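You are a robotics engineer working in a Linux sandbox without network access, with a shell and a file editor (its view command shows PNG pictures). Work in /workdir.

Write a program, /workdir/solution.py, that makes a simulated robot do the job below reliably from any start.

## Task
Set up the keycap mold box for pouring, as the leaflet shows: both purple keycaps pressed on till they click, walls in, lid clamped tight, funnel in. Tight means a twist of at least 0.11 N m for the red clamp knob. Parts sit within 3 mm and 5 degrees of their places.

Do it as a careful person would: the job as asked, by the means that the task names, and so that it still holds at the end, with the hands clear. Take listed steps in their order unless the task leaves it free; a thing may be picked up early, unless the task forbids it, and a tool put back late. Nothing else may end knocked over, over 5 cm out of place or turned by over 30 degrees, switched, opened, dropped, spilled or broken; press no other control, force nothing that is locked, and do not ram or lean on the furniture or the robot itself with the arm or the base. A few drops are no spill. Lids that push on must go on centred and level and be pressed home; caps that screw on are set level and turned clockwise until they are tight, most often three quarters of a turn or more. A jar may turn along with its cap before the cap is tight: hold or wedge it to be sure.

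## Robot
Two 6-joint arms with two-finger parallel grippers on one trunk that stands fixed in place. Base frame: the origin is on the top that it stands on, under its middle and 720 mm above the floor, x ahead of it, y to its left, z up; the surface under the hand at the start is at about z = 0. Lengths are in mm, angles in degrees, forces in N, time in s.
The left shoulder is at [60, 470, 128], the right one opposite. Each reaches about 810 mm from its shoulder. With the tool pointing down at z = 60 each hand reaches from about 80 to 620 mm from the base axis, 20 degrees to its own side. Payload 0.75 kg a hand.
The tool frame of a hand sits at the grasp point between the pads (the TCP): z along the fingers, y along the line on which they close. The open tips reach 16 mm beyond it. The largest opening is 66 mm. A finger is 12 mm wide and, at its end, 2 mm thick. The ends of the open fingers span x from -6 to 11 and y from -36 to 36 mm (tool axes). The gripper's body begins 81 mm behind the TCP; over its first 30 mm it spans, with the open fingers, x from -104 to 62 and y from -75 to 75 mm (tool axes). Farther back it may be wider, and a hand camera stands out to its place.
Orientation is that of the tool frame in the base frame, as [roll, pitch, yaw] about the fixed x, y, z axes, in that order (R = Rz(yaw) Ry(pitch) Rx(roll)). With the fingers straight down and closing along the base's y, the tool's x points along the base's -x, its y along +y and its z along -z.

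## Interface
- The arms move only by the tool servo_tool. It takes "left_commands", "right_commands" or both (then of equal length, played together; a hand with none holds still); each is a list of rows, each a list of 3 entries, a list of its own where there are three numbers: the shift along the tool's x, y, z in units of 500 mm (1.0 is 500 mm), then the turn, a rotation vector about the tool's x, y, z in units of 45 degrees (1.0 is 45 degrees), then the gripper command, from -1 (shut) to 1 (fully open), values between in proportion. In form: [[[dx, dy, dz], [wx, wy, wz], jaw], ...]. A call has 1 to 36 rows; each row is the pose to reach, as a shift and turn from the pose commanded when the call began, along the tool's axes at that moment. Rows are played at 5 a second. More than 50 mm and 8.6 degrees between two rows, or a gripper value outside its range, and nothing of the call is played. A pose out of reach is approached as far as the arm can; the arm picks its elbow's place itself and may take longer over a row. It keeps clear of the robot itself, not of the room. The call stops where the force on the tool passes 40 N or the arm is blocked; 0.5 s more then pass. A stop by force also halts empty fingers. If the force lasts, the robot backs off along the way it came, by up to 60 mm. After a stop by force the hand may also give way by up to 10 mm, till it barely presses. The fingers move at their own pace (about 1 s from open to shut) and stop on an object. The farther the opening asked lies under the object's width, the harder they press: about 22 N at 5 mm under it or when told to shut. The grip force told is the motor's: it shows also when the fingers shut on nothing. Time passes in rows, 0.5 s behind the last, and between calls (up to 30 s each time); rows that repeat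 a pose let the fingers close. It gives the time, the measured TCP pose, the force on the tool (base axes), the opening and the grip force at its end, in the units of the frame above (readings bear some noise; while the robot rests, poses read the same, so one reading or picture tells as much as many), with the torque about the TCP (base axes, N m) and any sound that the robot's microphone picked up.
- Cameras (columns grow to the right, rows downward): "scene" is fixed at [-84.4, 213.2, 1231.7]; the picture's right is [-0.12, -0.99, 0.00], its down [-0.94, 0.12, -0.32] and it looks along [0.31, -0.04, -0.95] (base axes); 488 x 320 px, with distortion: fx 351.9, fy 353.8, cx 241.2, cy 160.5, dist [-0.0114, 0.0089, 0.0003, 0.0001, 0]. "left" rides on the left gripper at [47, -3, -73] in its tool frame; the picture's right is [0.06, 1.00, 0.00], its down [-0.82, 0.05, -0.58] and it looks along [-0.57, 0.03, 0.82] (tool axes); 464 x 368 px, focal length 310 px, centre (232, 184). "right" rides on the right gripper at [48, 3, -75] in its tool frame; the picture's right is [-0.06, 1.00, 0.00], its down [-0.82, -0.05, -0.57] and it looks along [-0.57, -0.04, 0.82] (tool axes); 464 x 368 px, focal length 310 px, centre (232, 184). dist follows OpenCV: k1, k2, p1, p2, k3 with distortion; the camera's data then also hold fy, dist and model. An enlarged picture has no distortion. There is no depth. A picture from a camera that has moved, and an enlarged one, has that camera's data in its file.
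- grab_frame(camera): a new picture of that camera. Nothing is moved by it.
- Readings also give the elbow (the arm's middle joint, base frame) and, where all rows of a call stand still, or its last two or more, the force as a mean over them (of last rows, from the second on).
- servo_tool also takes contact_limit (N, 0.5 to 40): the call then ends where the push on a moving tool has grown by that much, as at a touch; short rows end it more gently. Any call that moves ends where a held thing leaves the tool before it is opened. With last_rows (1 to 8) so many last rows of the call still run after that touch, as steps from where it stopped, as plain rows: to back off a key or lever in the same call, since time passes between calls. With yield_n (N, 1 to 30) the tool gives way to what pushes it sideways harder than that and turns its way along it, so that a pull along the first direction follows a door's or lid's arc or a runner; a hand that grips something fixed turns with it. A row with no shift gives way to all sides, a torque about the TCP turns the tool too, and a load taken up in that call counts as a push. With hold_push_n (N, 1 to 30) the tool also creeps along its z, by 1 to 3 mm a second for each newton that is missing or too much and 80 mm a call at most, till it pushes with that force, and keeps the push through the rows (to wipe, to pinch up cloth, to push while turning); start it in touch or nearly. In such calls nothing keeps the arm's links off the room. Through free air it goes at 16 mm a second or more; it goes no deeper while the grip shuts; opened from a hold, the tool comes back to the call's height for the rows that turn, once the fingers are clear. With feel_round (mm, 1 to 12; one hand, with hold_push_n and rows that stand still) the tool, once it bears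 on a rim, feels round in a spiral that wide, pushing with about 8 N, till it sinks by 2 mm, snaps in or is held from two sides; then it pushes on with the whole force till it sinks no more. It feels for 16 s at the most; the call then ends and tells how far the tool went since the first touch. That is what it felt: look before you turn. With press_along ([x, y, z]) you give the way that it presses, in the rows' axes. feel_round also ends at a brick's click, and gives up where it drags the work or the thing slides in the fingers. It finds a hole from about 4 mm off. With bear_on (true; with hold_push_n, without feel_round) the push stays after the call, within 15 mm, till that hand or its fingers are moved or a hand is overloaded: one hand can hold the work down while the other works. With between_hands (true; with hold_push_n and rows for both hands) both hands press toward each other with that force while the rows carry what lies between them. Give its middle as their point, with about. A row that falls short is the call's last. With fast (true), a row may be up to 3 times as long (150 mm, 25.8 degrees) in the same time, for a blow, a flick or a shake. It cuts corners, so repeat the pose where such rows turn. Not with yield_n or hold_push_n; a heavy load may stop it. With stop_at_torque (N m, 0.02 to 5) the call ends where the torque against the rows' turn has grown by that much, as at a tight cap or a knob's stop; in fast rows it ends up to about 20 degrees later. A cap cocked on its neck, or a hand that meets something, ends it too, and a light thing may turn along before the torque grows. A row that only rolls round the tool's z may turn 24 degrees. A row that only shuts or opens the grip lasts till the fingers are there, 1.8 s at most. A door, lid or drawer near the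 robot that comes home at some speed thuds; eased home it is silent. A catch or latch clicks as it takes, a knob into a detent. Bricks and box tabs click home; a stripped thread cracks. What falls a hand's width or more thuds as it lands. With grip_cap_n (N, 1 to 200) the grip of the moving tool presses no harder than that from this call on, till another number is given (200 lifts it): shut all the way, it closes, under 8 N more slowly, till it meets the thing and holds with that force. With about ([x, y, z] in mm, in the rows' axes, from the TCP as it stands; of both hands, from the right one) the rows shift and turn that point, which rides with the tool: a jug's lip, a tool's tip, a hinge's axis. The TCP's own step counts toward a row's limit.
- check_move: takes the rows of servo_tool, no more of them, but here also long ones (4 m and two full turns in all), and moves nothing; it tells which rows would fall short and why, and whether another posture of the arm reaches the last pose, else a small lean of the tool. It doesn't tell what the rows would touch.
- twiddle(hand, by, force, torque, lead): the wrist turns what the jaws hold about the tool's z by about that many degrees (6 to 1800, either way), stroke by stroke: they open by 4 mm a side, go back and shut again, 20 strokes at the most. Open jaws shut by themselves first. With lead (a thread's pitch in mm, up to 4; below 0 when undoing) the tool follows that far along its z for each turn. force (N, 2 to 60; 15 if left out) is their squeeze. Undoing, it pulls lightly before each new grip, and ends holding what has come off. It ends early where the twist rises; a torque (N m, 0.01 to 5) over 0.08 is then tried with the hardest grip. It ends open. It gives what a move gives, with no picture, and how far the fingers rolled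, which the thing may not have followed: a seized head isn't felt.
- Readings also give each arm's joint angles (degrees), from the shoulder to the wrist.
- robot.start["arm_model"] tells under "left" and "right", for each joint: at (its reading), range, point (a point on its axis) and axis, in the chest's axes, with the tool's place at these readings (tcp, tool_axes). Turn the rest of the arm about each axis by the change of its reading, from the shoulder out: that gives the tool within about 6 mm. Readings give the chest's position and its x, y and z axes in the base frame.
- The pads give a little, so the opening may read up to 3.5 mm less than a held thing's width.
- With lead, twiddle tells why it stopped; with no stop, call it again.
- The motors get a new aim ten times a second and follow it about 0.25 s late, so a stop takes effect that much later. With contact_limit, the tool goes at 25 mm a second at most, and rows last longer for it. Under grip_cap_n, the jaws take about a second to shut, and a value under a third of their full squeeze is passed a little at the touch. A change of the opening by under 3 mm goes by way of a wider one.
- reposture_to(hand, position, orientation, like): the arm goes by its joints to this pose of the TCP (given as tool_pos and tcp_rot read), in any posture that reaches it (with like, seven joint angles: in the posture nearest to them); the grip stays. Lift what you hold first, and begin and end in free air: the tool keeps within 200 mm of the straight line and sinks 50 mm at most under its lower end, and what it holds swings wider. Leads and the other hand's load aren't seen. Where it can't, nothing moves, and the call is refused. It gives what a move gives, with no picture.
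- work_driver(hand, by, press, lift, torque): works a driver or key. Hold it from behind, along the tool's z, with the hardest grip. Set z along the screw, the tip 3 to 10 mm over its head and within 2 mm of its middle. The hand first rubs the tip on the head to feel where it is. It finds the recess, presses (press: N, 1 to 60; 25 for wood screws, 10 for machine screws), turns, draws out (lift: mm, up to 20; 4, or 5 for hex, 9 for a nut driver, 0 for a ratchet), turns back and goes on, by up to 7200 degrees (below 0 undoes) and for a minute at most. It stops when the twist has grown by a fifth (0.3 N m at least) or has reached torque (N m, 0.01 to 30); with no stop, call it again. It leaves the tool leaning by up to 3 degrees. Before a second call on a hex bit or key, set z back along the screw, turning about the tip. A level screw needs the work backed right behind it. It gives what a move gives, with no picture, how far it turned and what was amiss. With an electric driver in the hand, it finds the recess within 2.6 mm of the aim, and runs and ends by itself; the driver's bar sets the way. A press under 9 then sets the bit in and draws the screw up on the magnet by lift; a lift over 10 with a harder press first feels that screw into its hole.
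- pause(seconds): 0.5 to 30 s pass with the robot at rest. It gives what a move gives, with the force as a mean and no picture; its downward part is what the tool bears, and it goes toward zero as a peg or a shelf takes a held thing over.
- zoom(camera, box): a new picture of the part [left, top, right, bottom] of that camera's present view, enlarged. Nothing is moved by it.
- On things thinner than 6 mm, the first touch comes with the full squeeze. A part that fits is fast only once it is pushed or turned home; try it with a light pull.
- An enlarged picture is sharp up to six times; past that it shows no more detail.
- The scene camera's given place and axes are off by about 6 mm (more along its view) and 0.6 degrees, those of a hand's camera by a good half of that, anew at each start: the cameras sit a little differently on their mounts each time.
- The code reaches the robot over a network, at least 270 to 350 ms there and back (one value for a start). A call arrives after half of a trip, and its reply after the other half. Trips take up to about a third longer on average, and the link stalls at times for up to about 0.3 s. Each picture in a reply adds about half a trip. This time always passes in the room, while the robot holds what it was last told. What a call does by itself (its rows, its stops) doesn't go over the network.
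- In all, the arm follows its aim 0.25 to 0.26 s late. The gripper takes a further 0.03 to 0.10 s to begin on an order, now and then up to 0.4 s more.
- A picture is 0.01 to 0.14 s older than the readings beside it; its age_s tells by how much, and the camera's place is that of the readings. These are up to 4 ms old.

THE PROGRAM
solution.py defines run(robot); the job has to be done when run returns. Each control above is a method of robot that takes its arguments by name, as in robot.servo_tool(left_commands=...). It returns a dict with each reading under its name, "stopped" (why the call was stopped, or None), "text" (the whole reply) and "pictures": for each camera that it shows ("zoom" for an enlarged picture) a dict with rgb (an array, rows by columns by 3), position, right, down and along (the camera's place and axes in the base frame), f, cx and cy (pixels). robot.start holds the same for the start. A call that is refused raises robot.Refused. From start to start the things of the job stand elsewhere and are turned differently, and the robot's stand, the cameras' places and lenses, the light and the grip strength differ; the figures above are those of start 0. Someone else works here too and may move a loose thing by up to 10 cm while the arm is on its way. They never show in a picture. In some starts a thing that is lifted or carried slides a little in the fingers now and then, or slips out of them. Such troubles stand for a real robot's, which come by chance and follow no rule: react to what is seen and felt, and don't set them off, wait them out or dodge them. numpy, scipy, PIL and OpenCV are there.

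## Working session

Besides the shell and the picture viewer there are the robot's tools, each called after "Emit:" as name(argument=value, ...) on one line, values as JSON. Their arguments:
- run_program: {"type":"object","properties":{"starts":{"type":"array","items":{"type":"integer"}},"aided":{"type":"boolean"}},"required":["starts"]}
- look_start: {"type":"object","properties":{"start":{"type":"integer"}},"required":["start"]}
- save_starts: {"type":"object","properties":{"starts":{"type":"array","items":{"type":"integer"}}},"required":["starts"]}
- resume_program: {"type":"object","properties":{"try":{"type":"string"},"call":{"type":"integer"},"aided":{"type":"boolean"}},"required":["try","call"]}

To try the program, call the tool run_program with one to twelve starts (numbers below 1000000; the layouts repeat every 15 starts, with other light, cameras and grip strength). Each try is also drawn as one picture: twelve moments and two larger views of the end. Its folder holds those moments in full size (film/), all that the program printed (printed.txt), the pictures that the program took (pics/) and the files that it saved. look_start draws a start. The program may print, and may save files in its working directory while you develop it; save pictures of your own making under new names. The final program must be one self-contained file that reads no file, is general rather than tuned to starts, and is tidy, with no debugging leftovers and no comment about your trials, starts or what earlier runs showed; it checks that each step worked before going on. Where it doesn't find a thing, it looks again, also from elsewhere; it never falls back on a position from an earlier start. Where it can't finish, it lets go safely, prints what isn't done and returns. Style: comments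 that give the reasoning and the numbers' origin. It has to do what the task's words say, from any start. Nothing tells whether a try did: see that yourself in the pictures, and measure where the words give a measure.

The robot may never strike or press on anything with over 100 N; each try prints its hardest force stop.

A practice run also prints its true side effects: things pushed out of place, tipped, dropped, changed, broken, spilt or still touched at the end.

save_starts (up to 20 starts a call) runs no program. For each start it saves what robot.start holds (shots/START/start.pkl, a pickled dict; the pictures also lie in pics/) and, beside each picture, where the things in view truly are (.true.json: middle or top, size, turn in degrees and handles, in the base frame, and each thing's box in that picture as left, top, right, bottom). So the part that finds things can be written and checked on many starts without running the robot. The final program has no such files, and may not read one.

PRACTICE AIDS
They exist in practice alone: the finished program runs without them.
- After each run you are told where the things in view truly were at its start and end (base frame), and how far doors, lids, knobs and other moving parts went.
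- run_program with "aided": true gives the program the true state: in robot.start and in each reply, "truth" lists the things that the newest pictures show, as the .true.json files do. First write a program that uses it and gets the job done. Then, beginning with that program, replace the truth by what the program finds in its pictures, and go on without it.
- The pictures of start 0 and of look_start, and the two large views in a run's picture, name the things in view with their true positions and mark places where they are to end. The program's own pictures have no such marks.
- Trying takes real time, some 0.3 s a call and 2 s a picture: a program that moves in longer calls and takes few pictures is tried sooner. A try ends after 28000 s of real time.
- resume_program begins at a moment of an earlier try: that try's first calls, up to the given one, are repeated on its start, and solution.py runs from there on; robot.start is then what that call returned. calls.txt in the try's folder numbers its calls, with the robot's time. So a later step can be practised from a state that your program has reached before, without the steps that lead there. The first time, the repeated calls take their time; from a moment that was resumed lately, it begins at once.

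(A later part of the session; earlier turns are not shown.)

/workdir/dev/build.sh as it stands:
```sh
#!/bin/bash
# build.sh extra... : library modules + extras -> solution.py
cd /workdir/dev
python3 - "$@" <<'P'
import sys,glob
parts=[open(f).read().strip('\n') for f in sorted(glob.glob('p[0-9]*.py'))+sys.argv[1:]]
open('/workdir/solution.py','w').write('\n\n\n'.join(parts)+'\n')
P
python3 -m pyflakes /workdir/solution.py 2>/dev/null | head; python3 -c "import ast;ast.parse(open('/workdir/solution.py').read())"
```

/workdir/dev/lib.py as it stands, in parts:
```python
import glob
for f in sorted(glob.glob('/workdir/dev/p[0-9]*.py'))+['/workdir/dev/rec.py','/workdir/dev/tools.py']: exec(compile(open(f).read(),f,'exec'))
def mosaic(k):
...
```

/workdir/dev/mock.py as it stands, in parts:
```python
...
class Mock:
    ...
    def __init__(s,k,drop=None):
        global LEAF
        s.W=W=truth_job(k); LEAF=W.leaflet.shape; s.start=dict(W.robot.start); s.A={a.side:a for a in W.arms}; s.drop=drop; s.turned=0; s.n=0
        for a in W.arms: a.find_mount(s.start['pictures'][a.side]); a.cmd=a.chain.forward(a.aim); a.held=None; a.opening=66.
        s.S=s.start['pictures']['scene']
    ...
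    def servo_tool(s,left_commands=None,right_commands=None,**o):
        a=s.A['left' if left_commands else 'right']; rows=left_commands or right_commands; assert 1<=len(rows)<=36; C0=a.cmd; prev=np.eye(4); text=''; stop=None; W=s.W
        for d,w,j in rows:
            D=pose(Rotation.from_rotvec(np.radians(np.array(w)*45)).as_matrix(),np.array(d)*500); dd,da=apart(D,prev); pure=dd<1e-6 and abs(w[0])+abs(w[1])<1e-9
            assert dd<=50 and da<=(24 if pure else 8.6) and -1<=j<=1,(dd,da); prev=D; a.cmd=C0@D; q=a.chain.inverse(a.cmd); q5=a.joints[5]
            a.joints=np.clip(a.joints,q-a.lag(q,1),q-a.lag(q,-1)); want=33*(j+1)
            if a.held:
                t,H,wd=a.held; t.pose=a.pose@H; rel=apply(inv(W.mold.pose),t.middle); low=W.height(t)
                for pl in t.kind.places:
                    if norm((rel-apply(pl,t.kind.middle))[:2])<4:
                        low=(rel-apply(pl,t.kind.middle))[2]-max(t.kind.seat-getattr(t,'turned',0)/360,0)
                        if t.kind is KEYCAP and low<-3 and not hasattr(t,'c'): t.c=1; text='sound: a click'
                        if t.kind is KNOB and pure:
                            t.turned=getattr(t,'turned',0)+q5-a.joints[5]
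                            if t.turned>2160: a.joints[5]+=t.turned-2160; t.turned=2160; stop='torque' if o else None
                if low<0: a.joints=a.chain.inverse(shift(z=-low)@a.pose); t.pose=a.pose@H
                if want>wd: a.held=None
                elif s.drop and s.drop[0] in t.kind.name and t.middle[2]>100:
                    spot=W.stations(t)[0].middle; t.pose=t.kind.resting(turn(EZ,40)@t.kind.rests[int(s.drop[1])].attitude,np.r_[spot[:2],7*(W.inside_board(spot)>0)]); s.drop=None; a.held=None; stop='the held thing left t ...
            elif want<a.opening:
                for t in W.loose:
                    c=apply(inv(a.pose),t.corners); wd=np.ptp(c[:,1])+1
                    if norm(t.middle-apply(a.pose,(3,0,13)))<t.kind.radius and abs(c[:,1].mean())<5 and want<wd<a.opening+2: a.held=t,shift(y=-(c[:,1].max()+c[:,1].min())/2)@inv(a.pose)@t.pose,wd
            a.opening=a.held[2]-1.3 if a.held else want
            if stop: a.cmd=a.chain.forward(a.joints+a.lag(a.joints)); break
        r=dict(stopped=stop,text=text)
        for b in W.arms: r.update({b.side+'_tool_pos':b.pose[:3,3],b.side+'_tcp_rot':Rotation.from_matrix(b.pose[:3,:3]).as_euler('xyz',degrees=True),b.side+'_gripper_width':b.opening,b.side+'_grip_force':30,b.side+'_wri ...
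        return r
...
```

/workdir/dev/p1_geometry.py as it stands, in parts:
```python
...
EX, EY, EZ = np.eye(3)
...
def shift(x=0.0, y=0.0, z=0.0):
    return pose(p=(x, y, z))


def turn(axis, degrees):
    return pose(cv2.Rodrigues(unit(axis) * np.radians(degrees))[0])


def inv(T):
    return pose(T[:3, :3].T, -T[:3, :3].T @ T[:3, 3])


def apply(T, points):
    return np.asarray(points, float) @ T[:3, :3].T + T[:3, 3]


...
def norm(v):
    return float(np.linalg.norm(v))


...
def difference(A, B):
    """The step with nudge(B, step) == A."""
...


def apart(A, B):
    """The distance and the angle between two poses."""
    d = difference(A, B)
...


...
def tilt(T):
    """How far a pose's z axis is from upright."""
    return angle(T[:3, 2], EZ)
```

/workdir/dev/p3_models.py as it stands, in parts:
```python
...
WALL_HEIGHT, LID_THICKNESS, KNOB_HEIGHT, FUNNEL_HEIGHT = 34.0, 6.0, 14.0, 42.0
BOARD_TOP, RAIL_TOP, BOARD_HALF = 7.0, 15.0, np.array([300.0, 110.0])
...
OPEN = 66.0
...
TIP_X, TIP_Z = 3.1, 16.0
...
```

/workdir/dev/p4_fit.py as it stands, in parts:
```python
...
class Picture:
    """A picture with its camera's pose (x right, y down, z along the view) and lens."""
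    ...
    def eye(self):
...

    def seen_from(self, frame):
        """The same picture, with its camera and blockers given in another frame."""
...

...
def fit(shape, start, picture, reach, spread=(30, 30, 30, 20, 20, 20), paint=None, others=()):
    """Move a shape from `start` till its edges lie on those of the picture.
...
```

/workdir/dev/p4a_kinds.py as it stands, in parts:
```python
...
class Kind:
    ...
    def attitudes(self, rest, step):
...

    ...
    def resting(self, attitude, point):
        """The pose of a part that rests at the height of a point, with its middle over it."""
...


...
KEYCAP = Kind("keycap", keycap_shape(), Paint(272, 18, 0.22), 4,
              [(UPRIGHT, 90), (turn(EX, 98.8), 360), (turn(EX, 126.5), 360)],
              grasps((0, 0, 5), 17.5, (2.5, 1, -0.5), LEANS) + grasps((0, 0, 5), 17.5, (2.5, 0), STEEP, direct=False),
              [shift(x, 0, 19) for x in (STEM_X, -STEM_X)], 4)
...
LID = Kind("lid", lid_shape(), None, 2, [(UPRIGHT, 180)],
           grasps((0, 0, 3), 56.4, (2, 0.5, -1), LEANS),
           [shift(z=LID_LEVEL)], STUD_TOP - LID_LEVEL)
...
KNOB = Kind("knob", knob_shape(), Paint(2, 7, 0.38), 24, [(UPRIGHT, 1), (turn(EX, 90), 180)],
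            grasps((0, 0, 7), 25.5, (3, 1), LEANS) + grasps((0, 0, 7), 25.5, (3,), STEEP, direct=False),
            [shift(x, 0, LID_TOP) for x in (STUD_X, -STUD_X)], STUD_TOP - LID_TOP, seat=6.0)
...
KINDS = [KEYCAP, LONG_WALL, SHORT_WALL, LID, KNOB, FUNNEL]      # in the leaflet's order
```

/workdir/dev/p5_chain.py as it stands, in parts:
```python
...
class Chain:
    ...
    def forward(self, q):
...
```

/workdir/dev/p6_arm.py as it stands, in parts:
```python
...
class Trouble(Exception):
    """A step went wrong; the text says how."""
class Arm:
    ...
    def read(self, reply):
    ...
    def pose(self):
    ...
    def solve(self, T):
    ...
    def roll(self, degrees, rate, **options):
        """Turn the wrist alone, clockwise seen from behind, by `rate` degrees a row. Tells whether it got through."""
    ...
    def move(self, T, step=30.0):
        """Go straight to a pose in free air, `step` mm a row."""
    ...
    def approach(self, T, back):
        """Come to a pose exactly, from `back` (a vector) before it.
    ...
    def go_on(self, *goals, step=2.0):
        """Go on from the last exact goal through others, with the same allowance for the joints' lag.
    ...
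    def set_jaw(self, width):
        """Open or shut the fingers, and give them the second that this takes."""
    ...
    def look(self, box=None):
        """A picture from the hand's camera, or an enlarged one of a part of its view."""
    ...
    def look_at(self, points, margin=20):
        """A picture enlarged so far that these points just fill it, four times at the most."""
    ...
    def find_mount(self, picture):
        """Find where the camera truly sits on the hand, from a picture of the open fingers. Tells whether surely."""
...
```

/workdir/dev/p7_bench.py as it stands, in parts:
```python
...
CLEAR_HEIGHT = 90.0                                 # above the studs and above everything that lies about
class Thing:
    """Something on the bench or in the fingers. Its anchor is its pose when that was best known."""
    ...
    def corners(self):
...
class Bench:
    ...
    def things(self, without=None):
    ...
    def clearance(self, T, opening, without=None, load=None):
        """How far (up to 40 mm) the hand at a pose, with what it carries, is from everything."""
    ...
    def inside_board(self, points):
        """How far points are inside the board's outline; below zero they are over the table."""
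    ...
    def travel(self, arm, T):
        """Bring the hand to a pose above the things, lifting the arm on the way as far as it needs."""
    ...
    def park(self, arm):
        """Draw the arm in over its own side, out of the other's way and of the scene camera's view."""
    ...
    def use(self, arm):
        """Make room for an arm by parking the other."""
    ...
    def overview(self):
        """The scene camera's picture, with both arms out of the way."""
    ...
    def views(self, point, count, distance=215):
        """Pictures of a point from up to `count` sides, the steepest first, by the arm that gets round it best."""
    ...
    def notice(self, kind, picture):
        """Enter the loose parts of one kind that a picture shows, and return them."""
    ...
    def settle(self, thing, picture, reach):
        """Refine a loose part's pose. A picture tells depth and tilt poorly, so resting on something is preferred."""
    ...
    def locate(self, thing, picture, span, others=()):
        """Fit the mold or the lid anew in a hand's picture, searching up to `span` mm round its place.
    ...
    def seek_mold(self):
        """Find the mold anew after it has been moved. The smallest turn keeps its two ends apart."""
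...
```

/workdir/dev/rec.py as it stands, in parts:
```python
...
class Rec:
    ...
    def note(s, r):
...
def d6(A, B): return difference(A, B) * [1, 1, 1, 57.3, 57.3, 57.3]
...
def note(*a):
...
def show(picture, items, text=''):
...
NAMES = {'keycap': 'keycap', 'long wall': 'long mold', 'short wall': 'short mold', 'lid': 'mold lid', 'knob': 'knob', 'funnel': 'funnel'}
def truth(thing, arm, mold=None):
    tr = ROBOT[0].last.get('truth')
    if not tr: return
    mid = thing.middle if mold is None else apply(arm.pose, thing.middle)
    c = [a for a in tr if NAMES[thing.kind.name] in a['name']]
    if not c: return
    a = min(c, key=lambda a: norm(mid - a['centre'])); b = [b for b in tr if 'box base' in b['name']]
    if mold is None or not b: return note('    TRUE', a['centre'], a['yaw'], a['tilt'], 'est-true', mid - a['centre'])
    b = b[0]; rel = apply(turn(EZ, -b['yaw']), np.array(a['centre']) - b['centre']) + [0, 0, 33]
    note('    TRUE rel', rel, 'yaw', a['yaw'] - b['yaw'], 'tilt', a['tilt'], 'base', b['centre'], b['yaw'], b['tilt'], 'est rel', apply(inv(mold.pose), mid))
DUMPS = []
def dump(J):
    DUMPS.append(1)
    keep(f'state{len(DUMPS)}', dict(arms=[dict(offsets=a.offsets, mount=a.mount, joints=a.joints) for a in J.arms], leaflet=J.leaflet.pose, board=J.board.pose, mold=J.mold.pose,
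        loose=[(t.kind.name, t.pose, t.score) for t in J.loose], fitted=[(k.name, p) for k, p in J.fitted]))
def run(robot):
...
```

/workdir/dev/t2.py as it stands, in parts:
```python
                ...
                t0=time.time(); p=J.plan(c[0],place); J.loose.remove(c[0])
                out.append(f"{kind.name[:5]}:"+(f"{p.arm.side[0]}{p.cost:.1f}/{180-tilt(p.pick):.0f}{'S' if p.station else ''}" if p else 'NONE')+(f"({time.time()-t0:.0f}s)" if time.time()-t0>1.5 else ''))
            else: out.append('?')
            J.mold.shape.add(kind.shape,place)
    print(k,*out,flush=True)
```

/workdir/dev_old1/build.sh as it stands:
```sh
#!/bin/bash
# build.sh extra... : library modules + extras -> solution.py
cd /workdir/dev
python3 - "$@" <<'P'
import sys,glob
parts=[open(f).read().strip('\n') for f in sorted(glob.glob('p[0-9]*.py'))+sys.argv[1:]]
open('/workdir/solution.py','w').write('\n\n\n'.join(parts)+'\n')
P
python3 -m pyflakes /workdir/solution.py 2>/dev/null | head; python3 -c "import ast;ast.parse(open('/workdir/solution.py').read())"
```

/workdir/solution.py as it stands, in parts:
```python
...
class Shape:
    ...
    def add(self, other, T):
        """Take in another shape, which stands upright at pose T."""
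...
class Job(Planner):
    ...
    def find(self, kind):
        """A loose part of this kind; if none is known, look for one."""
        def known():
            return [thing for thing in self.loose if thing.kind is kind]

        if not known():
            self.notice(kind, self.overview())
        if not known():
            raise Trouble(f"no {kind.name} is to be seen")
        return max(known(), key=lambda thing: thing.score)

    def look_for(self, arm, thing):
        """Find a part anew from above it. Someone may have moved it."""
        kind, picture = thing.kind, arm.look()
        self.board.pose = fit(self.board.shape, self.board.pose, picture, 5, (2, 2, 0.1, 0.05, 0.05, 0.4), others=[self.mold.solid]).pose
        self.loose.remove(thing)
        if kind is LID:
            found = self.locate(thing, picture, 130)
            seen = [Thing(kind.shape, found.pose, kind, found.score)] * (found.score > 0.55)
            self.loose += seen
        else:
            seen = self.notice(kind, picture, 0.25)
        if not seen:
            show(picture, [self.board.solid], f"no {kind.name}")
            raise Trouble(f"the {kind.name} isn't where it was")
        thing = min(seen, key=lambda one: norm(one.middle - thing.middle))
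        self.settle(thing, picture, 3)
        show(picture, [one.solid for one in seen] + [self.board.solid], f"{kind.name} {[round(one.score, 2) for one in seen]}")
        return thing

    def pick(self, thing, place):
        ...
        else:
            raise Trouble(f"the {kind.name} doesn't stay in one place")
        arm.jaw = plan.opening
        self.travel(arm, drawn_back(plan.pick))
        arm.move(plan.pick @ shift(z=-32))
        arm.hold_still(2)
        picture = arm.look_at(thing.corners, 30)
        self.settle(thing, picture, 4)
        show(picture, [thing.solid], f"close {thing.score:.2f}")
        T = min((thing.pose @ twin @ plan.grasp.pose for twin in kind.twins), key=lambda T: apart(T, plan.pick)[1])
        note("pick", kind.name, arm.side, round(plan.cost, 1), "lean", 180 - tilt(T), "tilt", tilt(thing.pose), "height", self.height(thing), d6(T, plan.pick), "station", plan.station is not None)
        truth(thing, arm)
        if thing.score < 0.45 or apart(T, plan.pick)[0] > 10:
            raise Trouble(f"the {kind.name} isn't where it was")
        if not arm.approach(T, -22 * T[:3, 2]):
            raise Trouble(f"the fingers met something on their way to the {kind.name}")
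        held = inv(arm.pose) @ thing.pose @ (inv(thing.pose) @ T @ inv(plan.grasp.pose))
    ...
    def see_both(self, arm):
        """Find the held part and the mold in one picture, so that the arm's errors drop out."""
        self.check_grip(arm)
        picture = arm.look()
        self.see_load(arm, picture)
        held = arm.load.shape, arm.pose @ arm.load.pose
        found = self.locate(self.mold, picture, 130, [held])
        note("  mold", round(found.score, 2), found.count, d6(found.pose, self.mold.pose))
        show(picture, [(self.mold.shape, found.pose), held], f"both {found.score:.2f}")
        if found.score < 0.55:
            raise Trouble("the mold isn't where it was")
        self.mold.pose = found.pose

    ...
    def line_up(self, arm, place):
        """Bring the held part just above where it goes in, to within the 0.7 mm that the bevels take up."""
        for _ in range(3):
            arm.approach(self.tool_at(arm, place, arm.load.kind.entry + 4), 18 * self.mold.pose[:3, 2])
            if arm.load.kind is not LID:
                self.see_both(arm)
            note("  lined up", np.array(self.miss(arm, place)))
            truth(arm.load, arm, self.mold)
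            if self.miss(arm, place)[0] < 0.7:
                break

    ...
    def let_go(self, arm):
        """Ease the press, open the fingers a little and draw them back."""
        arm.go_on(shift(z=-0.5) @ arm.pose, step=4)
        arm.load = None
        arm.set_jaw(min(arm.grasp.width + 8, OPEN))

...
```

```bash
cd /workdir/dev && cat > p8_job.py <<'P'
# ======================================================================================
# Planning how a part gets to its place
# ======================================================================================

Plan = collections.namedtuple("Plan", "cost arm grasp pick opening")
RELEASE = 6.0       # how much wider than a part the fingers open to let go of it
KNOB_OPENING = 37.0


def above(T, low):
    """T raised so far that `low`, the height of its load's lowest point, clears everything."""
    return shift(z=max(CLEAR_HEIGHT - low, 25)) @ T


def drawn_back(T):
    """The tool drawn back along its fingers till their tips clear everything."""
    return T @ shift(z=-np.clip((CLEAR_HEIGHT + TIP_Z - T[2, 3]) / max(-T[2, 2], 0.6), 50, 110))


def strain(arm, poses):
    """What it costs an arm to take these poses: nothing with joints to spare, no end out of reach."""
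    room = np.inf
    for T in poses:
        room = min(room, arm.room(T))
        if room < 0:
            return np.inf
    return max(12 - room, 0) / 6 + abs(arm.solve(poses[0])[5]) / 300


def points_down(T):
    """Whether the fingers are at most 56 degrees from straight down, with the jaws about level."""
    return T[2, 2] < -0.56 and abs(T[2, 1]) < 0.55


class Planner(Bench):
    def pick_options(self, arm, thing, grasp, without):
        """The cheapest way for an arm to take a thing in one grasp: cost, tool pose, opening."""
        options = []
        for T in filter(points_down, (thing.pose @ twin @ grasp.pose for twin in thing.kind.twins)):
            cost = strain(arm, [T, drawn_back(T), shift(z=60) @ T]) + abs(T[2, 1]) * 6
            if cost < np.inf:
                options.append((cost + np.abs(arm.solve(T) - arm.joints)[3:].max() / 200, T))
        best = np.inf, None, None
        raised = shift(z=np.clip(-self.height(thing), 0, 5)) if options else None
        for (cost, T), spare in itertools.product(sorted(options, key=lambda option: option[0]), (7, 4)):
            cost, opening = cost + (7 - spare) / 2, min(grasp.width + 2 * spare, OPEN)
            if cost < best[0] and all(self.clearance(raised @ T @ shift(z=-back), opening, without) > 1.2
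                                      for back in (0, 8, 30, 80)):
                cost += max(6 - self.clearance(shift(z=4) @ raised @ T, opening, without), 0) / 2
                if cost < best[0]:
                    best = cost, T, opening
        return best

    def place_options(self, arm, kind, held, width, target, without=None, least=0.4):
        """The cheapest way to bring a held part (its pose in the tool's frame) to a target: cost, twin."""
        best = np.inf, None
        opening, low = min(width + RELEASE, OPEN), apply(target, kind.shape.corners)[:, 2].min()
        for twin in kind.twins:
            T = target @ twin @ inv(held)
            path = [T, above(T, low), shift(z=kind.entry + 25) @ T, drawn_back(T)]
            cost = strain(arm, path) + abs(T[2, 1]) * 6 if points_down(T) else np.inf
            if cost < best[0] and all(self.clearance(P, opening, without) > least for P in path):
                cost += max(4 - self.clearance(shift(z=3) @ T, opening, without), 0) / 2
                if cost < best[0]:
                    best = cost, twin
        return best

    def stations(self, thing):
        """Poses in which a part may be set down: on free spots near it, near the mold and between the arms."""
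        kind = thing.kind
        # The spots lie on the board and on the table in front of it and behind it.
        points = apply(self.board.pose, list(itertools.product(range(-260, 261, 20), range(-180, 181, 20), [0])))
        points = points[points[:, 0] > 110]
        inside = self.inside_board(points)
        points[:, 2] = BOARD_TOP * (inside > 0)
        gaps = [other.shape.gaps(apply(inv(other.pose), points + 9 * EZ))
                for other in self.things(thing) if other is not self.board]
        on_racks = self.board.shape.gaps(apply(inv(self.board.pose), points + 9 * EZ)) < 1
        gaps.append(np.linalg.norm(points[:, None] - points[on_racks], axis=2).min(1, initial=200) + 10)
        room = np.min(gaps + [np.abs(inside) + 25], axis=0) - kind.radius
        free = points[room > min(35, room.max() - 10)]
        spots = {np.linalg.norm(free - near, axis=1).argmin() for near in (thing.middle, self.mold.middle, (280, 0, 0))}
        return [Thing(kind.shape, kind.resting(attitude, free[spot]), kind)
                for spot in spots for rest in kind.rests for attitude in kind.attitudes(rest, 30)]

    def holds(self, kind):
        return list(itertools.product(self.arms, sorted(kind.grasps, key=lambda grasp: grasp.cost)))

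    def finishing_cost(self, arm, grasp, thing, place):
        if not grasp.direct:
            return np.inf
        return self.place_options(arm, thing.kind, inv(grasp.pose), grasp.width, self.mold.pose @ place, thing)[0]

    def detours(self, thing, place):
        """Ways by stations, worked out back from the place.

        Gives the stations, what it costs to go on from each, and what it costs to go on from each hold.
        """
        stations, holds = self.stations(thing), self.holds(thing.kind)
        links = np.array([[self.pick_options(arm, station, grasp, thing)[0] + grasp.cost for arm, grasp in holds]
                          for station in stations])
        onward = np.array([self.finishing_cost(arm, grasp, thing, place) for arm, grasp in holds])
        for _ in range(4):
            leaving = (links + onward).min(1) + 10
            onward = np.minimum(onward, (links + leaving[:, None]).min(0))
        return stations, leaving, onward

    def plan(self, thing, place):
        """How to take a part so that it gets to its place at the least cost, or None."""
        holds = self.holds(thing.kind)

        def cheapest(onward):
            best = Plan(np.inf, None, None, None, None)
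            for index, (arm, grasp) in enumerate(holds):
                if grasp.cost < best.cost and (cost := grasp.cost + onward(index)) < best.cost:
                    taking, T, opening = self.pick_options(arm, thing, grasp, thing)
                    if cost + taking < best.cost:
                        best = Plan(cost + taking, arm, grasp, T, opening)
            return best if best.arm else None

        return (cheapest(lambda index: self.finishing_cost(*holds[index], thing, place))
                or cheapest(self.detours(thing, place)[2].__getitem__))

    def station_for(self, arm, place):
        """Where to set down the held part so that it gets on best, or None."""
        load, best = arm.load, (np.inf, None)
        stations, leaving, _ = self.detours(Thing(load.shape, arm.pose @ load.pose, load.kind), place)
        for cost, station in sorted(zip(np.minimum(leaving, 100), stations), key=lambda way: way[0]):
            if cost < best[0]:
                putting, twin = self.place_options(arm, load.kind, load.pose, arm.grasp.width, station.pose, least=-2)
                if cost + putting < best[0]:
                    best = cost + putting, station.pose @ twin
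        return best[1]

    def roll_range(self, arm, T):
        """The widest range of the wrist's roll, in steps of 5 degrees, that keeps the hand at a knob clear."""
        q = arm.solve(T)

        def clear(roll):
            P = arm.chain.forward(np.r_[q[:5], roll] + arm.offsets)
            return all(arm.room(Q) > 0 and self.clearance(Q, KNOB_OPENING, self.mold) > 10 for Q in (P, drawn_back(P)))

        runs = [list(rolls) for free, rolls in itertools.groupby(range(-160, 161, 5), clear) if free]
        return max(runs, key=len, default=[])
P
cat > p9_job.py <<'P'
# ======================================================================================
# The job
# ======================================================================================

# Where a part is aimed at in one try after another, along and across the fingers' gap. The slots
# and holes forgive about 1.2 mm, and a picture tells the first of these two ways less well.
AIMS = [(0, 0), (0, 0), (1.8, 0), (-1.8, 0), (0, 1.4), (0, -1.4), (3.6, 0), (-3.6, 0)]
BLOCKED = 2.3       # the tool stays this far above its goal only if something is in its way
TIGHT = 0.21        # N m as read: the 0.11 asked for, and up to 0.1 of the wrist's friction and noise


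class Job(Planner):
    def __init__(self, robot):
        super().__init__(robot)
        self.lost = None        # where a part left the fingers that hasn't been seen since

    # ---------------------------------------------------------------- taking a part

    def find(self, kind):
        """The loose part of a kind that is nearest to the mold. If none is known, look from ever more places."""
        def known():
            return [thing for thing in self.loose if thing.kind is kind]

        near = self.mold.middle
        if self.lost is not None:
            near, self.lost = self.lost * (1, 1, 0), None
            self.loose = [thing for thing in self.loose if thing.kind is not kind]
            self.notice(kind, self.overview())
            for picture in self.views(near, 1, 260):
                seen = self.notice(kind, picture)
                show(picture, [one.solid for one in seen], "where lost")
        if not known():
            self.notice(kind, self.overview())
        # At 290 mm a hand's camera sees 430 by 340 mm, so these views overlap by half.
        grid = np.array(list(itertools.product((110, 280, 450), range(-250, 600, 165), [10])))
        for point in sorted(grid, key=lambda point: norm(point - near)):
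            if not known():
                for picture in self.views(point, 1, 290):
                    seen = self.notice(kind, picture)
                    show(picture, [one.solid for one in seen], "sweep")
        if not known():
            raise Trouble(f"no {kind.name} is to be seen")
        return min(known(), key=lambda thing: norm(thing.middle - self.mold.middle) + 1000 * (thing.score < 0.2))

    def find_again(self, thing, picture):
        """Find a part anew in a hand's picture. Someone may have moved it."""
        kind, board = thing.kind, self.board
        board.pose = fit(board.shape, board.pose, picture, 5, (2, 2, 0.1, 0.05, 0.05, 0.4), others=[self.mold.solid]).pose
        self.loose.remove(thing)
        if kind is LID:
            seen = [thing] * self.locate(thing, picture, 130)
            self.loose += seen
        else:
            seen = self.notice(kind, picture)
        if not seen:
            show(picture, [self.board.solid], f"no {kind.name}")
            self.mirages.append(thing)
            raise Trouble(f"the {kind.name} isn't where it was")
        thing = min(seen, key=lambda one: norm(one.middle - thing.middle))
        self.settle(thing, picture, 3)
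        show(picture, [one.solid for one in seen] + [self.board.solid], f"{kind.name} {[round(one.score, 2) for one in seen]}")
        return thing

    def get_over(self, thing, place):
        """Bring a hand over a part, planning anew with each look at it. Gives the part and the plan."""
        plan = self.plan(thing, place)
        if plan is None:        # a closer look may show that it lies otherwise
            for picture in self.views(thing.middle, 2):
                thing = self.find_again(thing, picture)
            plan = self.plan(thing, place)
        for _ in range(4):
            if plan is None:
                break
            arm, before = plan.arm, thing.middle
            self.use(arm)
            arm.jaw = OPEN
            self.travel(arm, drawn_back(plan.pick))
            thing = self.find_again(thing, arm.look())
            plan = self.plan(thing, place)
            if plan and plan.arm is arm and norm(thing.middle - before) < 30:
                return thing, plan
        raise Trouble(f"no grasp takes the {thing.kind.name} to its place")

    def pick(self, thing, place):
        """Take a part up, in a grasp that brings it to its place or on its way there. Gives the arm."""
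        thing, plan = self.get_over(thing, place)
        kind, arm, grasp = thing.kind, plan.arm, plan.grasp
        arm.jaw = plan.opening
        self.travel(arm, drawn_back(plan.pick))
        arm.move(plan.pick @ shift(z=-32))
        arm.set_jaw(plan.opening)
        picture = arm.look_at(thing.corners, 30)
        self.settle(thing, picture, 4)
        show(picture, [thing.solid], f"close {thing.score:.2f}")
        T = min((thing.pose @ twin @ grasp.pose for twin in kind.twins), key=lambda T: apart(T, plan.pick)[1])
        note("pick", kind.name, arm.side, round(plan.cost, 1), "lean", 180 - tilt(T), "tilt", tilt(thing.pose), "height", self.height(thing), d6(T, plan.pick))
        truth(thing, arm)
        if thing.score < 0.45 or apart(T, plan.pick)[0] > 10:
            raise Trouble(f"the {kind.name} isn't where it was")
        arm.approach(T, -22 * T[:3, 2])
        held = inv(arm.pose) @ T @ inv(grasp.pose)
        held[1, 3] = inv(grasp.pose)[1, 3]      # the fingers centre the part between them
        note("  at", d6(arm.pose, T))
        arm.set_jaw(0)
        note("  grip", arm.opening, arm.reply[arm.side + "_grip_force"], d6(arm.pose, T))
        # The pads give, so the opening reads up to 3.5 mm less than the part's width.
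        if not -3.6 < arm.opening - grasp.width < 2:
            raise Trouble(f"the fingers didn't close on the {kind.name} as they should")
        self.loose.remove(thing)
        arm.load, arm.grasp = Thing(kind.shape, held, kind), grasp
        arm.move(shift(z=14) @ T, 5)
        arm.move(shift(z=60) @ T, 15)
        if not self.see_load(arm, arm.look_at(apply(arm.pose, arm.load.corners), 40)):
            self.set_down(arm, T)
            raise Trouble(f"the {kind.name} wasn't in the fingers as it should be")
        return arm

    @staticmethod
    def check_grip(arm):
        if arm.opening < 2:     # the thinnest part is 5 mm
            raise Trouble(f"the {arm.load.kind.name} has slipped out of the fingers")

    def see_load(self, arm, picture):
        """Find how the part sits in the fingers. Tells whether it was found.

        A picture tells depth poorly, so the part counts as being where it was gripped, unless it fits
        clearly better slid along the pads or turned between them.
        """
        self.check_grip(arm)
        load, view = arm.load, picture.seen_from(arm.pose)
        best = fit(load.shape, load.anchor, view, 3, (0.7, 0.3, 0.4, 0.5, 0.5, 1), load.kind.paint)
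        note("  in hand", round(best.score, 2), best.count, d6(best.pose, load.anchor), "opening", arm.opening)
        if best.score < 0.85:
            pads = shift(TIP_X, 0, TIP_Z - 4)
            starts = [shift(z=slid) @ pads @ turn(EY, turned) @ inv(pads) @ load.anchor
                      for slid in (0, 6) for turned in range(-45, 46, 15)]
            moved = max((fit(load.shape, start, view, 5, (3, 0.4, 5, 0.7, 8, 1.5), load.kind.paint) for start in starts),
                        key=lambda found: found.score * found.count ** 0.25)
            note("  slid?", round(moved.score, 2), moved.count, d6(moved.pose, load.anchor))
            if moved.score > max(best.score + 0.12, 0.5):
                best, load.anchor = moved, moved.pose
        show(picture, [(load.shape, arm.pose @ best.pose)], f"held {best.score:.2f}")
        truth(load, arm, self.mold, best.pose)
        if best.score > 0.4:
            load.pose = best.pose
        return best.score > 0.4

    # ---------------------------------------------------------------- letting go of it

    def let_go(self, arm):
        """Ease the press, open the fingers a little and draw them back."""
        arm.go_on(shift(z=-0.5) @ arm.pose, step=4)
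        arm.load = None
        arm.set_jaw(min(arm.grasp.width + RELEASE, OPEN))
        self.withdraw(arm)

    @staticmethod
    def withdraw(arm):
        T = arm.pose
        arm.move(T @ shift(z=-15), 5)
        arm.move(drawn_back(T), 15)

    def set_down(self, arm, T):
        """Lower the held part till it touches, which should be near the tool pose T, and let go of it."""
        arm.approach(shift(z=6) @ T, 18 * EZ)
        for height in range(2, -11, -2):
            if arm.go_on(shift(z=height) @ T) > BLOCKED:
                break
        self.check_grip(arm)
        self.loose.append(Thing(arm.load.shape, arm.pose @ arm.load.pose, arm.load.kind))
        note("  set down at", height)
        truth(self.loose[-1], arm)
        self.let_go(arm)

    def put_aside(self, arm, place):
        """Set the held part down on a free spot, so that it can be taken anew."""
        station = self.station_for(arm, place)
        if station is None:
            raise Trouble(f"the {arm.load.kind.name} can't be set down as it is held")
        note("station", station[:3, 3], tilt(station))
        self.travel(arm, above(station @ inv(arm.load.pose), apply(station, arm.load.shape.corners)[:, 2].min()))
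        self.see_load(arm, arm.look())
        self.set_down(arm, station @ inv(arm.load.pose))

    # ---------------------------------------------------------------- putting it in

    def see_both(self, arm):
        """Find the held part and the mold in one picture, so that the arm's errors drop out."""
        picture = arm.look()
        self.see_load(arm, picture)
        before = self.mold.pose
        if not self.locate(self.mold, picture, 130, [(arm.load.shape, arm.pose @ arm.load.pose)]):
            self.rise(arm)
            self.seek_mold()
            raise Trouble("the mold wasn't where it had been")
        if apart(self.mold.pose, before)[0] > 20:
            raise Trouble("the mold has been moved")

    def tool_at(self, arm, place, height):
        """The tool's pose that holds the part this far above a place."""
        return self.mold.pose @ shift(z=height) @ place @ inv(arm.load.pose)

    def miss(self, arm, place):
        """How far the held part is beside a place, at the worst end of its foot, and how far above it."""
        kind = arm.load.kind
        foot = kind.shape.corners[kind.shape.corners[:, 2] < 1] * (not kind.round)
        off = apply(inv(self.mold.pose) @ arm.pose @ arm.load.pose, foot) - apply(place, foot)
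        return np.linalg.norm(off[:, :2], axis=1).max(), off[:, 2].mean()

    def line_up(self, arm, place):
        """Bring the held part just above where it goes in."""
        kind = arm.load.kind
        T = above(self.tool_at(arm, place, 0), self.mold.pose[2, 3] + place[2, 3])
        if kind is LID:     # it hides the mold, so the look is taken from beside it
            T = max((shift(z=up) @ T @ shift(y=y) for y in (85, -85) for up in (20, 0)),
                    key=lambda P: min(arm.room(P), self.clearance(P, OPEN, load=arm.load), 8))
        self.travel(arm, T)
        self.see_both(arm)
        for _ in range(3):
            arm.approach(self.tool_at(arm, place, kind.entry + 4), 18 * self.mold.pose[:3, 2])
            if kind is not LID:
                self.see_both(arm)
            note("  lined up", np.array(self.miss(arm, place)))
            if self.miss(arm, place)[0] < 0.9:
                break

    def press(self, arm, place, height, circle=0.0):
        """Lower the held part to a height, after circling there if asked. Gives how far it stays above it."""
        around = [apply(turn(EZ, a), circle * EX) for a in range(0, 720, 45) if circle]
        short = arm.go_on(*[self.tool_at(arm, place @ shift(*aside), height) for aside in around + [0 * EX]])
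        note("  down", height, circle, short, np.array(self.miss(arm, place)), arm.reply[arm.side + "_wrist_force"])
        if circle or short > BLOCKED: truth(arm.load, arm, self.mold)
        self.check_grip(arm)
        return short

    def push_home(self, arm, place):
        """Lower the held part into its place. Tells whether it got there."""
        kind = arm.load.kind
        if kind is KEYCAP:      # it clicks at 7 to 17 N; the last step is 25 N
            arm.clicked = False
            for height in range(-3, -19, -3):
                self.press(arm, place, height)
                if arm.clicked:
                    return True
            return False
        # In short steps, as a wall that catches at one end turns in the fingers at about 7 N.
        for height in np.arange(kind.entry - 2, max(kind.entry - 11, kind.seat + 2), -2):
            if all(self.press(arm, place, height, circle) > BLOCKED for circle in (0, 2.5)):
                return False
        # The heights are known to about 2 mm, so a part that stops over 3 mm high is caught on something.
        return any(self.press(arm, place, kind.seat - 5, circle) < 5 + 3.2 for circle in (0, 2))

    def insert(self, arm, place):
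        """Put the held part into its place and let go of it. Tells whether that could be done in this grasp."""
        kind = arm.load.kind
        for aside in AIMS:
            twin = self.place_options(arm, kind, arm.load.pose, arm.grasp.width, self.mold.pose @ place, least=-2)[1]
            if twin is None or not arm.grasp.direct:
                break
            aim = place @ twin @ shift(*aside)
            self.line_up(arm, aim)
            if self.push_home(arm, aim):
                self.let_go(arm)
                return True
            arm.move(self.tool_at(arm, aim, kind.entry + 15), 5)
        return False

    def height_in_place(self, kind, place, picture):
        """How far above its place a picture shows a part, or None if it doesn't show it there."""
        expected = shift(z=kind.seat / 2) @ place
        if not self.locate(self.mold, picture, 130, [(kind.shape, self.mold.pose @ expected)]):
            return None
        part = fit(kind.shape, expected, picture.seen_from(self.mold.pose), 4, (0.5, 0.5, 4, 1, 1, 1),
                   kind.paint, [(self.mold.shape, np.eye(4))])
        note("  in place", round(part.score, 2), part.count, d6(part.pose, place))
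        show(picture, [self.mold.solid, (kind.shape, self.mold.pose @ part.pose)], "after")
        off = difference(part.pose, place)
        return off[2] if part.score > 0.5 and norm(off[:2]) < 2.5 and tilt(part.pose) < 4 else None

    def sits(self, kind, place, arm=None):
        """Whether a part is seen in its place, by the arm that has just put it there or from other sides."""
        if arm is not None:
            arm.set_jaw(OPEN)
        for picture in itertools.chain([arm.look()] if arm else [], self.views(apply(self.mold.pose, place[:3, 3]), 2)):
            height = self.height_in_place(kind, place, picture)
            if height is not None and height < kind.seat + 2.5:
                return True
        return False

    def bring(self, kind, place):
        """Bring a part into its place, from wherever it is now. It may have to be set down on the way."""
        for _ in range(5):
            arm = next((arm for arm in self.arms if arm.load is not None), None)
            if arm is None:
                # What slipped out over the mold may have fallen into place; a keycap has to click, though.
                near = self.lost is not None and norm(self.lost - self.mold.middle) < 150
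                if near and kind is not KEYCAP and self.sits(kind, place):
                    self.lost = None
                    return
                arm = self.pick(self.find(kind), place)
            self.use(arm)
            if not self.insert(arm, place):
                self.put_aside(arm, place)
                continue
            self.lost = self.mold.middle
            if not self.sits(kind, place, arm):
                break
            self.lost = None
            return
        raise Trouble(f"the {kind.name} doesn't get into its place")

    # ---------------------------------------------------------------- screwing a knob down

    def over_knob(self, place, height):
        """The tool's pose, with its axis on the stud, in which the fingertips reach 8 mm down the knob's side."""
        return self.mold.pose @ place @ shift(z=height + KNOB_HEIGHT - 8 + TIP_Z) @ turn(EY, 180)

    def get_round_knob(self, place):
        """Look at a knob and set the open fingers round it. Gives the arm and the rolls that it may take."""
        T = self.over_knob(place, 0)
        arm, rolls = max(((arm, self.roll_range(arm, T)) for arm in self.arms),
                         key=lambda choice: len(choice[1]) + min(choice[0].room(T), 10) - apart(choice[0].pose, T)[0] / 40)
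        if len(rolls) < 8:
            raise Trouble("there is no room to turn the knob")
        # The camera looks along the tool's -x, and should have the rest of the mold in view.
        poses = [arm.chain.forward(np.r_[arm.solve(T)[:5], roll] + arm.offsets) for roll in rolls]
        rolled = inv(T) @ max(poses, key=lambda P: P[:3, 0] @ (T[:3, 3] - self.mold.middle))
        self.use(arm)
        arm.jaw = OPEN
        self.travel(arm, drawn_back(T @ rolled))
        height = self.height_in_place(KNOB, place, arm.look())
        if height is None or apart(T, self.over_knob(place, 0))[0] > 20:
            self.seek_mold()
            raise Trouble("the knob wasn't where it had been")
        arm.jaw = KNOB_OPENING
        arm.approach(self.over_knob(place, np.clip(height, 0, KNOB.seat)) @ rolled, 22 * EZ)
        note("  knob", arm.side, rolls[0], rolls[-1], height)
        return arm, rolls

    @staticmethod
    def grip_knob(arm, roll, depth):
        """Roll the open fingers back, grip the knob and bear down on it, so that the mold doesn't turn along."""
        arm.roll(arm.joints[5] - roll, 23)
        arm.set_jaw(0)
        if abs(arm.opening - 24.5) > 3:
            raise Trouble("the fingers didn't close on the knob as they should")
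        arm.go_on(shift(z=-depth) @ arm.goal)

    def spin_down(self, place):
        """Turn a knob by two turns or so, in long strokes. Tells whether it began to resist."""
        arm, rolls = self.get_round_knob(place)
        free = True
        for _ in range(min(6, int(np.ceil(750 / (rolls[-1] - rolls[0]))))):
            self.grip_knob(arm, rolls[-1], 3)
            start = arm.joints[5]
            free = arm.roll(start - rolls[0], 10, stop_at_torque=0.12)
            note("  stroke", start - arm.joints[5], arm.twist, arm.opening)
            truth(Thing(KNOB.shape, shift(z=TIP_Z + 6) @ turn(EY, 180), KNOB), arm, self.mold)
            if free:    # the thread has a pitch of 1 mm
                arm.go_on(shift(z=3 - (start - rolls[0]) / 360) @ arm.goal)
            arm.set_jaw(KNOB_OPENING)
            if not free:
                break
        self.withdraw(arm)
        return not free

    def wrench(self, place):
        """Turn a knob on in steps of 2 degrees, till two readings show that it is tight. Tells whether they did."""
        arm, rolls = self.get_round_knob(place)
        self.grip_knob(arm, min(max(arm.joints[5], rolls[0] + 35), rolls[-1]), 5)
        readings = 0
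        for _ in range(16):
            if readings < 2:
                arm.roll(2, 2)
                readings += arm.twist > TIGHT
                note("  fine", arm.twist, arm.aim[5] - arm.joints[5])
        truth(Thing(KNOB.shape, shift(z=TIP_Z + 6) @ turn(EY, 180), KNOB), arm, self.mold)
        arm.go_on(shift(z=5) @ arm.goal)
        arm.set_jaw(KNOB_OPENING)
        self.withdraw(arm)
        return readings == 2

    def tighten(self, place):
        """Screw a knob down on the lid, which takes six turns."""
        for _ in range(12):
            if self.spin_down(place) and self.wrench(place):
                heights = (self.height_in_place(KNOB, place, picture)
                           for picture in self.views(apply(self.mold.pose, place[:3, 3]), 3))
                if any(height is not None and height < 2.5 for height in heights):
                    return
                raise Trouble("the knob is stiff, but not down on the lid")
        raise Trouble("the knob doesn't get tight")

    # ---------------------------------------------------------------- going on when a step fails

    def rise(self, arm):
        """Bring a hand, with what it holds, up to where it is clear of everything."""
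        if arm.load is not None:
            low = apply(arm.pose, arm.load.corners)[:, 2].min()
            if low < CLEAR_HEIGHT - 10:
                arm.move(above(arm.pose, low), 8)
        elif arm.pose[2, 3] < CLEAR_HEIGHT:
            self.withdraw(arm)

    def recover(self):
        """Find out whether a part is still held, free an empty hand and raise both."""
        for arm in self.arms:
            if arm.load is not None:
                arm.set_jaw(0)
                if arm.opening < 2:
                    self.lost, arm.load = arm.pose[:3, 3], None
            if arm.load is None and arm.jaw == 0:
                arm.set_jaw(min(arm.opening + RELEASE, OPEN))
            self.rise(arm)

    def persist(self, tries, step, *arguments):
        """Try a step till it works."""
        for attempt in range(tries):
            try:
                if attempt:
                    self.recover()
                return step(*arguments)
            except (Trouble, self.robot.Refused) as error:
                reason = str(error)
                note("TROUBLE", reason)
                print("!", reason[:90], end="; ")
                dump(self)
        raise Trouble(reason)

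    def install(self, kind, place):
        note("=====", kind.name)
        self.persist(8, self.bring, kind, place)
        if kind is KNOB:
            self.persist(3, self.tighten, place)
        self.mold.shape.add(kind.shape, place)
        self.fitted.append((kind, place))

    def leave(self):
        """Set down what is still held, and draw both arms back."""
        for arm in self.arms:
            if arm.load is not None:
                self.put_aside(arm, arm.load.kind.places[0])
            self.park(arm)


def work(robot):
    job = Job(robot)
    steps = [(kind, place) for kind in KINDS for place in kind.places]
    try:
        job.persist(3, job.get_ready)
        for step in steps:
            job.install(*step)
        print("The mold box is ready for pouring.")
    except Trouble as trouble:
        print(f"Stopped, as {trouble}. Not done:", ", ".join(kind.name for kind, _ in steps[len(job.fitted):]))
    try:
        job.persist(3, lambda: (job.recover(), job.leave()))
    except Trouble as trouble:
        print(f"The arms are not drawn back, as {trouble}.")
P
python3 - <<'P'
def sub(f,a,b):
    s=open(f).read(); assert s.count(a)==1,(f,a,s.count(a)); open(f,'w').write(s.replace(a,b))
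f='/workdir/dev/rec.py'
sub(f,'def truth(thing, arm, mold=None):','def truth(thing, arm, mold=None, held=None):')
sub(f,"    mid = thing.middle if mold is None else apply(arm.pose, thing.middle)\n","    mid = thing.middle if mold is None else apply(arm.pose, thing.middle if held is None else apply(held, thing.kind.middle))\n")
sub(f,"    DUMPS.append(1)\n","    DUMPS.append(1)\n    if J.mold is None: return\n")
f='/workdir/dev/mock.py'
sub(f,"a.find_mount(s.start['pictures'][a.side])","a.find_mount(Picture(s.start['pictures'][a.side]))")
sub(f,"text='sound: a click'","text='snap'")
sub(f,"r=dict(stopped=stop,text=text)","r=dict(stopped=stop,text=text,heard=text or None)")
sub(f,"b.side+'_torque':[0,0,0]","b.side+'_torque':[0,0,.3*bool(b.held and getattr(b.held[0],'turned',0)>=2160)]")
f='/workdir/dev/t2.py'
sub(f,"{'S' if p.station else ''}","")
sub(f,"            J.mold.shape.add(kind.shape,place)","            if kind is KNOB: out.append(str([(r[-1]-r[0] if r else 0) for r in (J.roll_range(a,J.over_knob(place,0)) for a in J.arms)]))\n            J.mold.shape.add(kind.shape,place)")
P
./build.sh rec.py; export OMP_NUM_THREADS=1; (time python3 t2.py 0 1 2 3 4 5 6 7 > /tmp/a.txt 2>&1 &  python3 t2.py 8 9 10 11 12 13 14 > /tmp/b.txt 2>&1; wait) 2>&1 | grep real; cat /tmp/a.txt /tmp/b.txt
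```

```text
real	1m50.827s
0 keyca:l0.3/0 keyca:l0.4/0 long :l0.8/0 long :l0.7/0 short:l1.3/0 short:l1.3/0 lid:r0.4/0 knob:l0.2/0 [320, 0] knob:l2.2/0(4s) [320, 320] funne:r0.2/0
1 keyca:NONE(37s) keyca:l2.4/12 long :l0.8/0 long :l0.8/0 short:l1.1/0 short:l1.1/0 lid:l1.2/12 knob:l0.2/0 [320, 0] knob:l0.2/0 [320, 0] funne:l0.2/0
2 keyca:l0.4/0 ? long :l0.8/0 long :l0.7/0 short:l1.1/0 short:l1.0/0 lid:l1.2/12 knob:l0.3/0 [320, 0] knob:l0.4/0 [320, 0] funne:l11.2/29
3 keyca:l0.7/0 keyca:l0.7/0 long :l1.0/0 long :l1.7/12 short:l1.6/0 short:l1.0/0 lid:r0.8/0 knob:r0.3/0 [320, 320] knob:r1.0/12(3s) [230, 195] funne:r6.5/15(2s)
4 keyca:l0.6/0 keyca:l0.5/0 long :l0.9/0 long :l0.9/0 short:l1.1/0 short:l1.0/0 lid:l1.4/12 knob:l1.6/12 [320, 0] knob:l1.5/12 [320, 0] funne:l0.2/0
5 keyca:NONE(30s) keyca:l3.3/24 long :l0.8/0 long :l0.8/0 short:l1.3/0 short:l1.2/0 lid:l1.2/12 knob:l0.5/0 [320, 0] knob:l0.7/0 [320, 0] funne:l0.3/0
6 keyca:l0.4/0 keyca:l1.5/12 long :l0.7/0 long :l0.8/0 short:l1.1/0 short:l1.1/0 lid:l0.3/0 knob:l0.3/0 [240, 0] knob:l1.6/12(2s) [320, 0] funne:l0.9/12
7 keyca:l0.8/0 keyca:l0.6/0 long :l0.9/0 long :l0.8/0 short:l0.9/0 short:l0.8/0 lid:r1.6/12 knob:l0.2/0 [320, 0] knob:l0.1/0 [320, 320] funne:l4.1/39
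8 keyca:l0.5/0 ? long :l0.9/0 long :l0.9/0 short:l1.0/0 short:l1.0/0 lid:l1.3/12 knob:l0.1/0 [320, 0] knob:r2.5/24(2s) [320, 0] funne:l0.2/0
9 keyca:l0.4/0 keyca:l1.9/12 long :l0.9/0 long :l0.8/0 short:l1.2/0 short:l1.2/0 lid:l2.0/12 knob:l0.5/0 [320, 0] knob:l1.0/12 [320, 0] funne:l0.3/0
10 keyca:l0.6/0 keyca:l0.5/0 long :l1.0/0 long :l0.9/0 short:l1.1/0 short:l1.0/0 lid:r0.8/0 knob:r0.3/0 [320, 320] knob:r0.4/0(3s) [50, 50] funne:l0.2/0
11 keyca:l1.1/0 keyca:l0.4/0 long :l0.7/0 long :l0.7/0 short:l1.1/0 short:l1.1/0 lid:r14.8/0(9s) knob:l0.3/0 [320, 0] knob:l0.2/0 [240, 0] funne:l4.3/36
12 keyca:l0.4/0 keyca:r0.5/0 long :l0.9/0 long :l0.8/0 short:l1.1/0 short:l1.0/0 lid:r0.9/0 knob:l0.2/0 [320, 320] knob:r0.3/0 [195, 225] funne:r3.4/51(2s)
13 keyca:l0.9/0 keyca:l1.2/12 long :l0.7/0 long :l0.6/0 short:l1.2/0 short:l1.1/0 lid:l1.0/12 knob:l0.2/0 [320, 320] knob:l0.9/12 [320, 0] funne:l0.2/0
14 keyca:l0.4/0 keyca:l2.2/0 long :l0.9/0 long :l0.9/0 short:l1.2/0 short:l1.1/0 lid:l0.4/0 knob:l0.8/0 [320, 0] knob:l0.9/12 [320, 0] funne:l0.2/0
```

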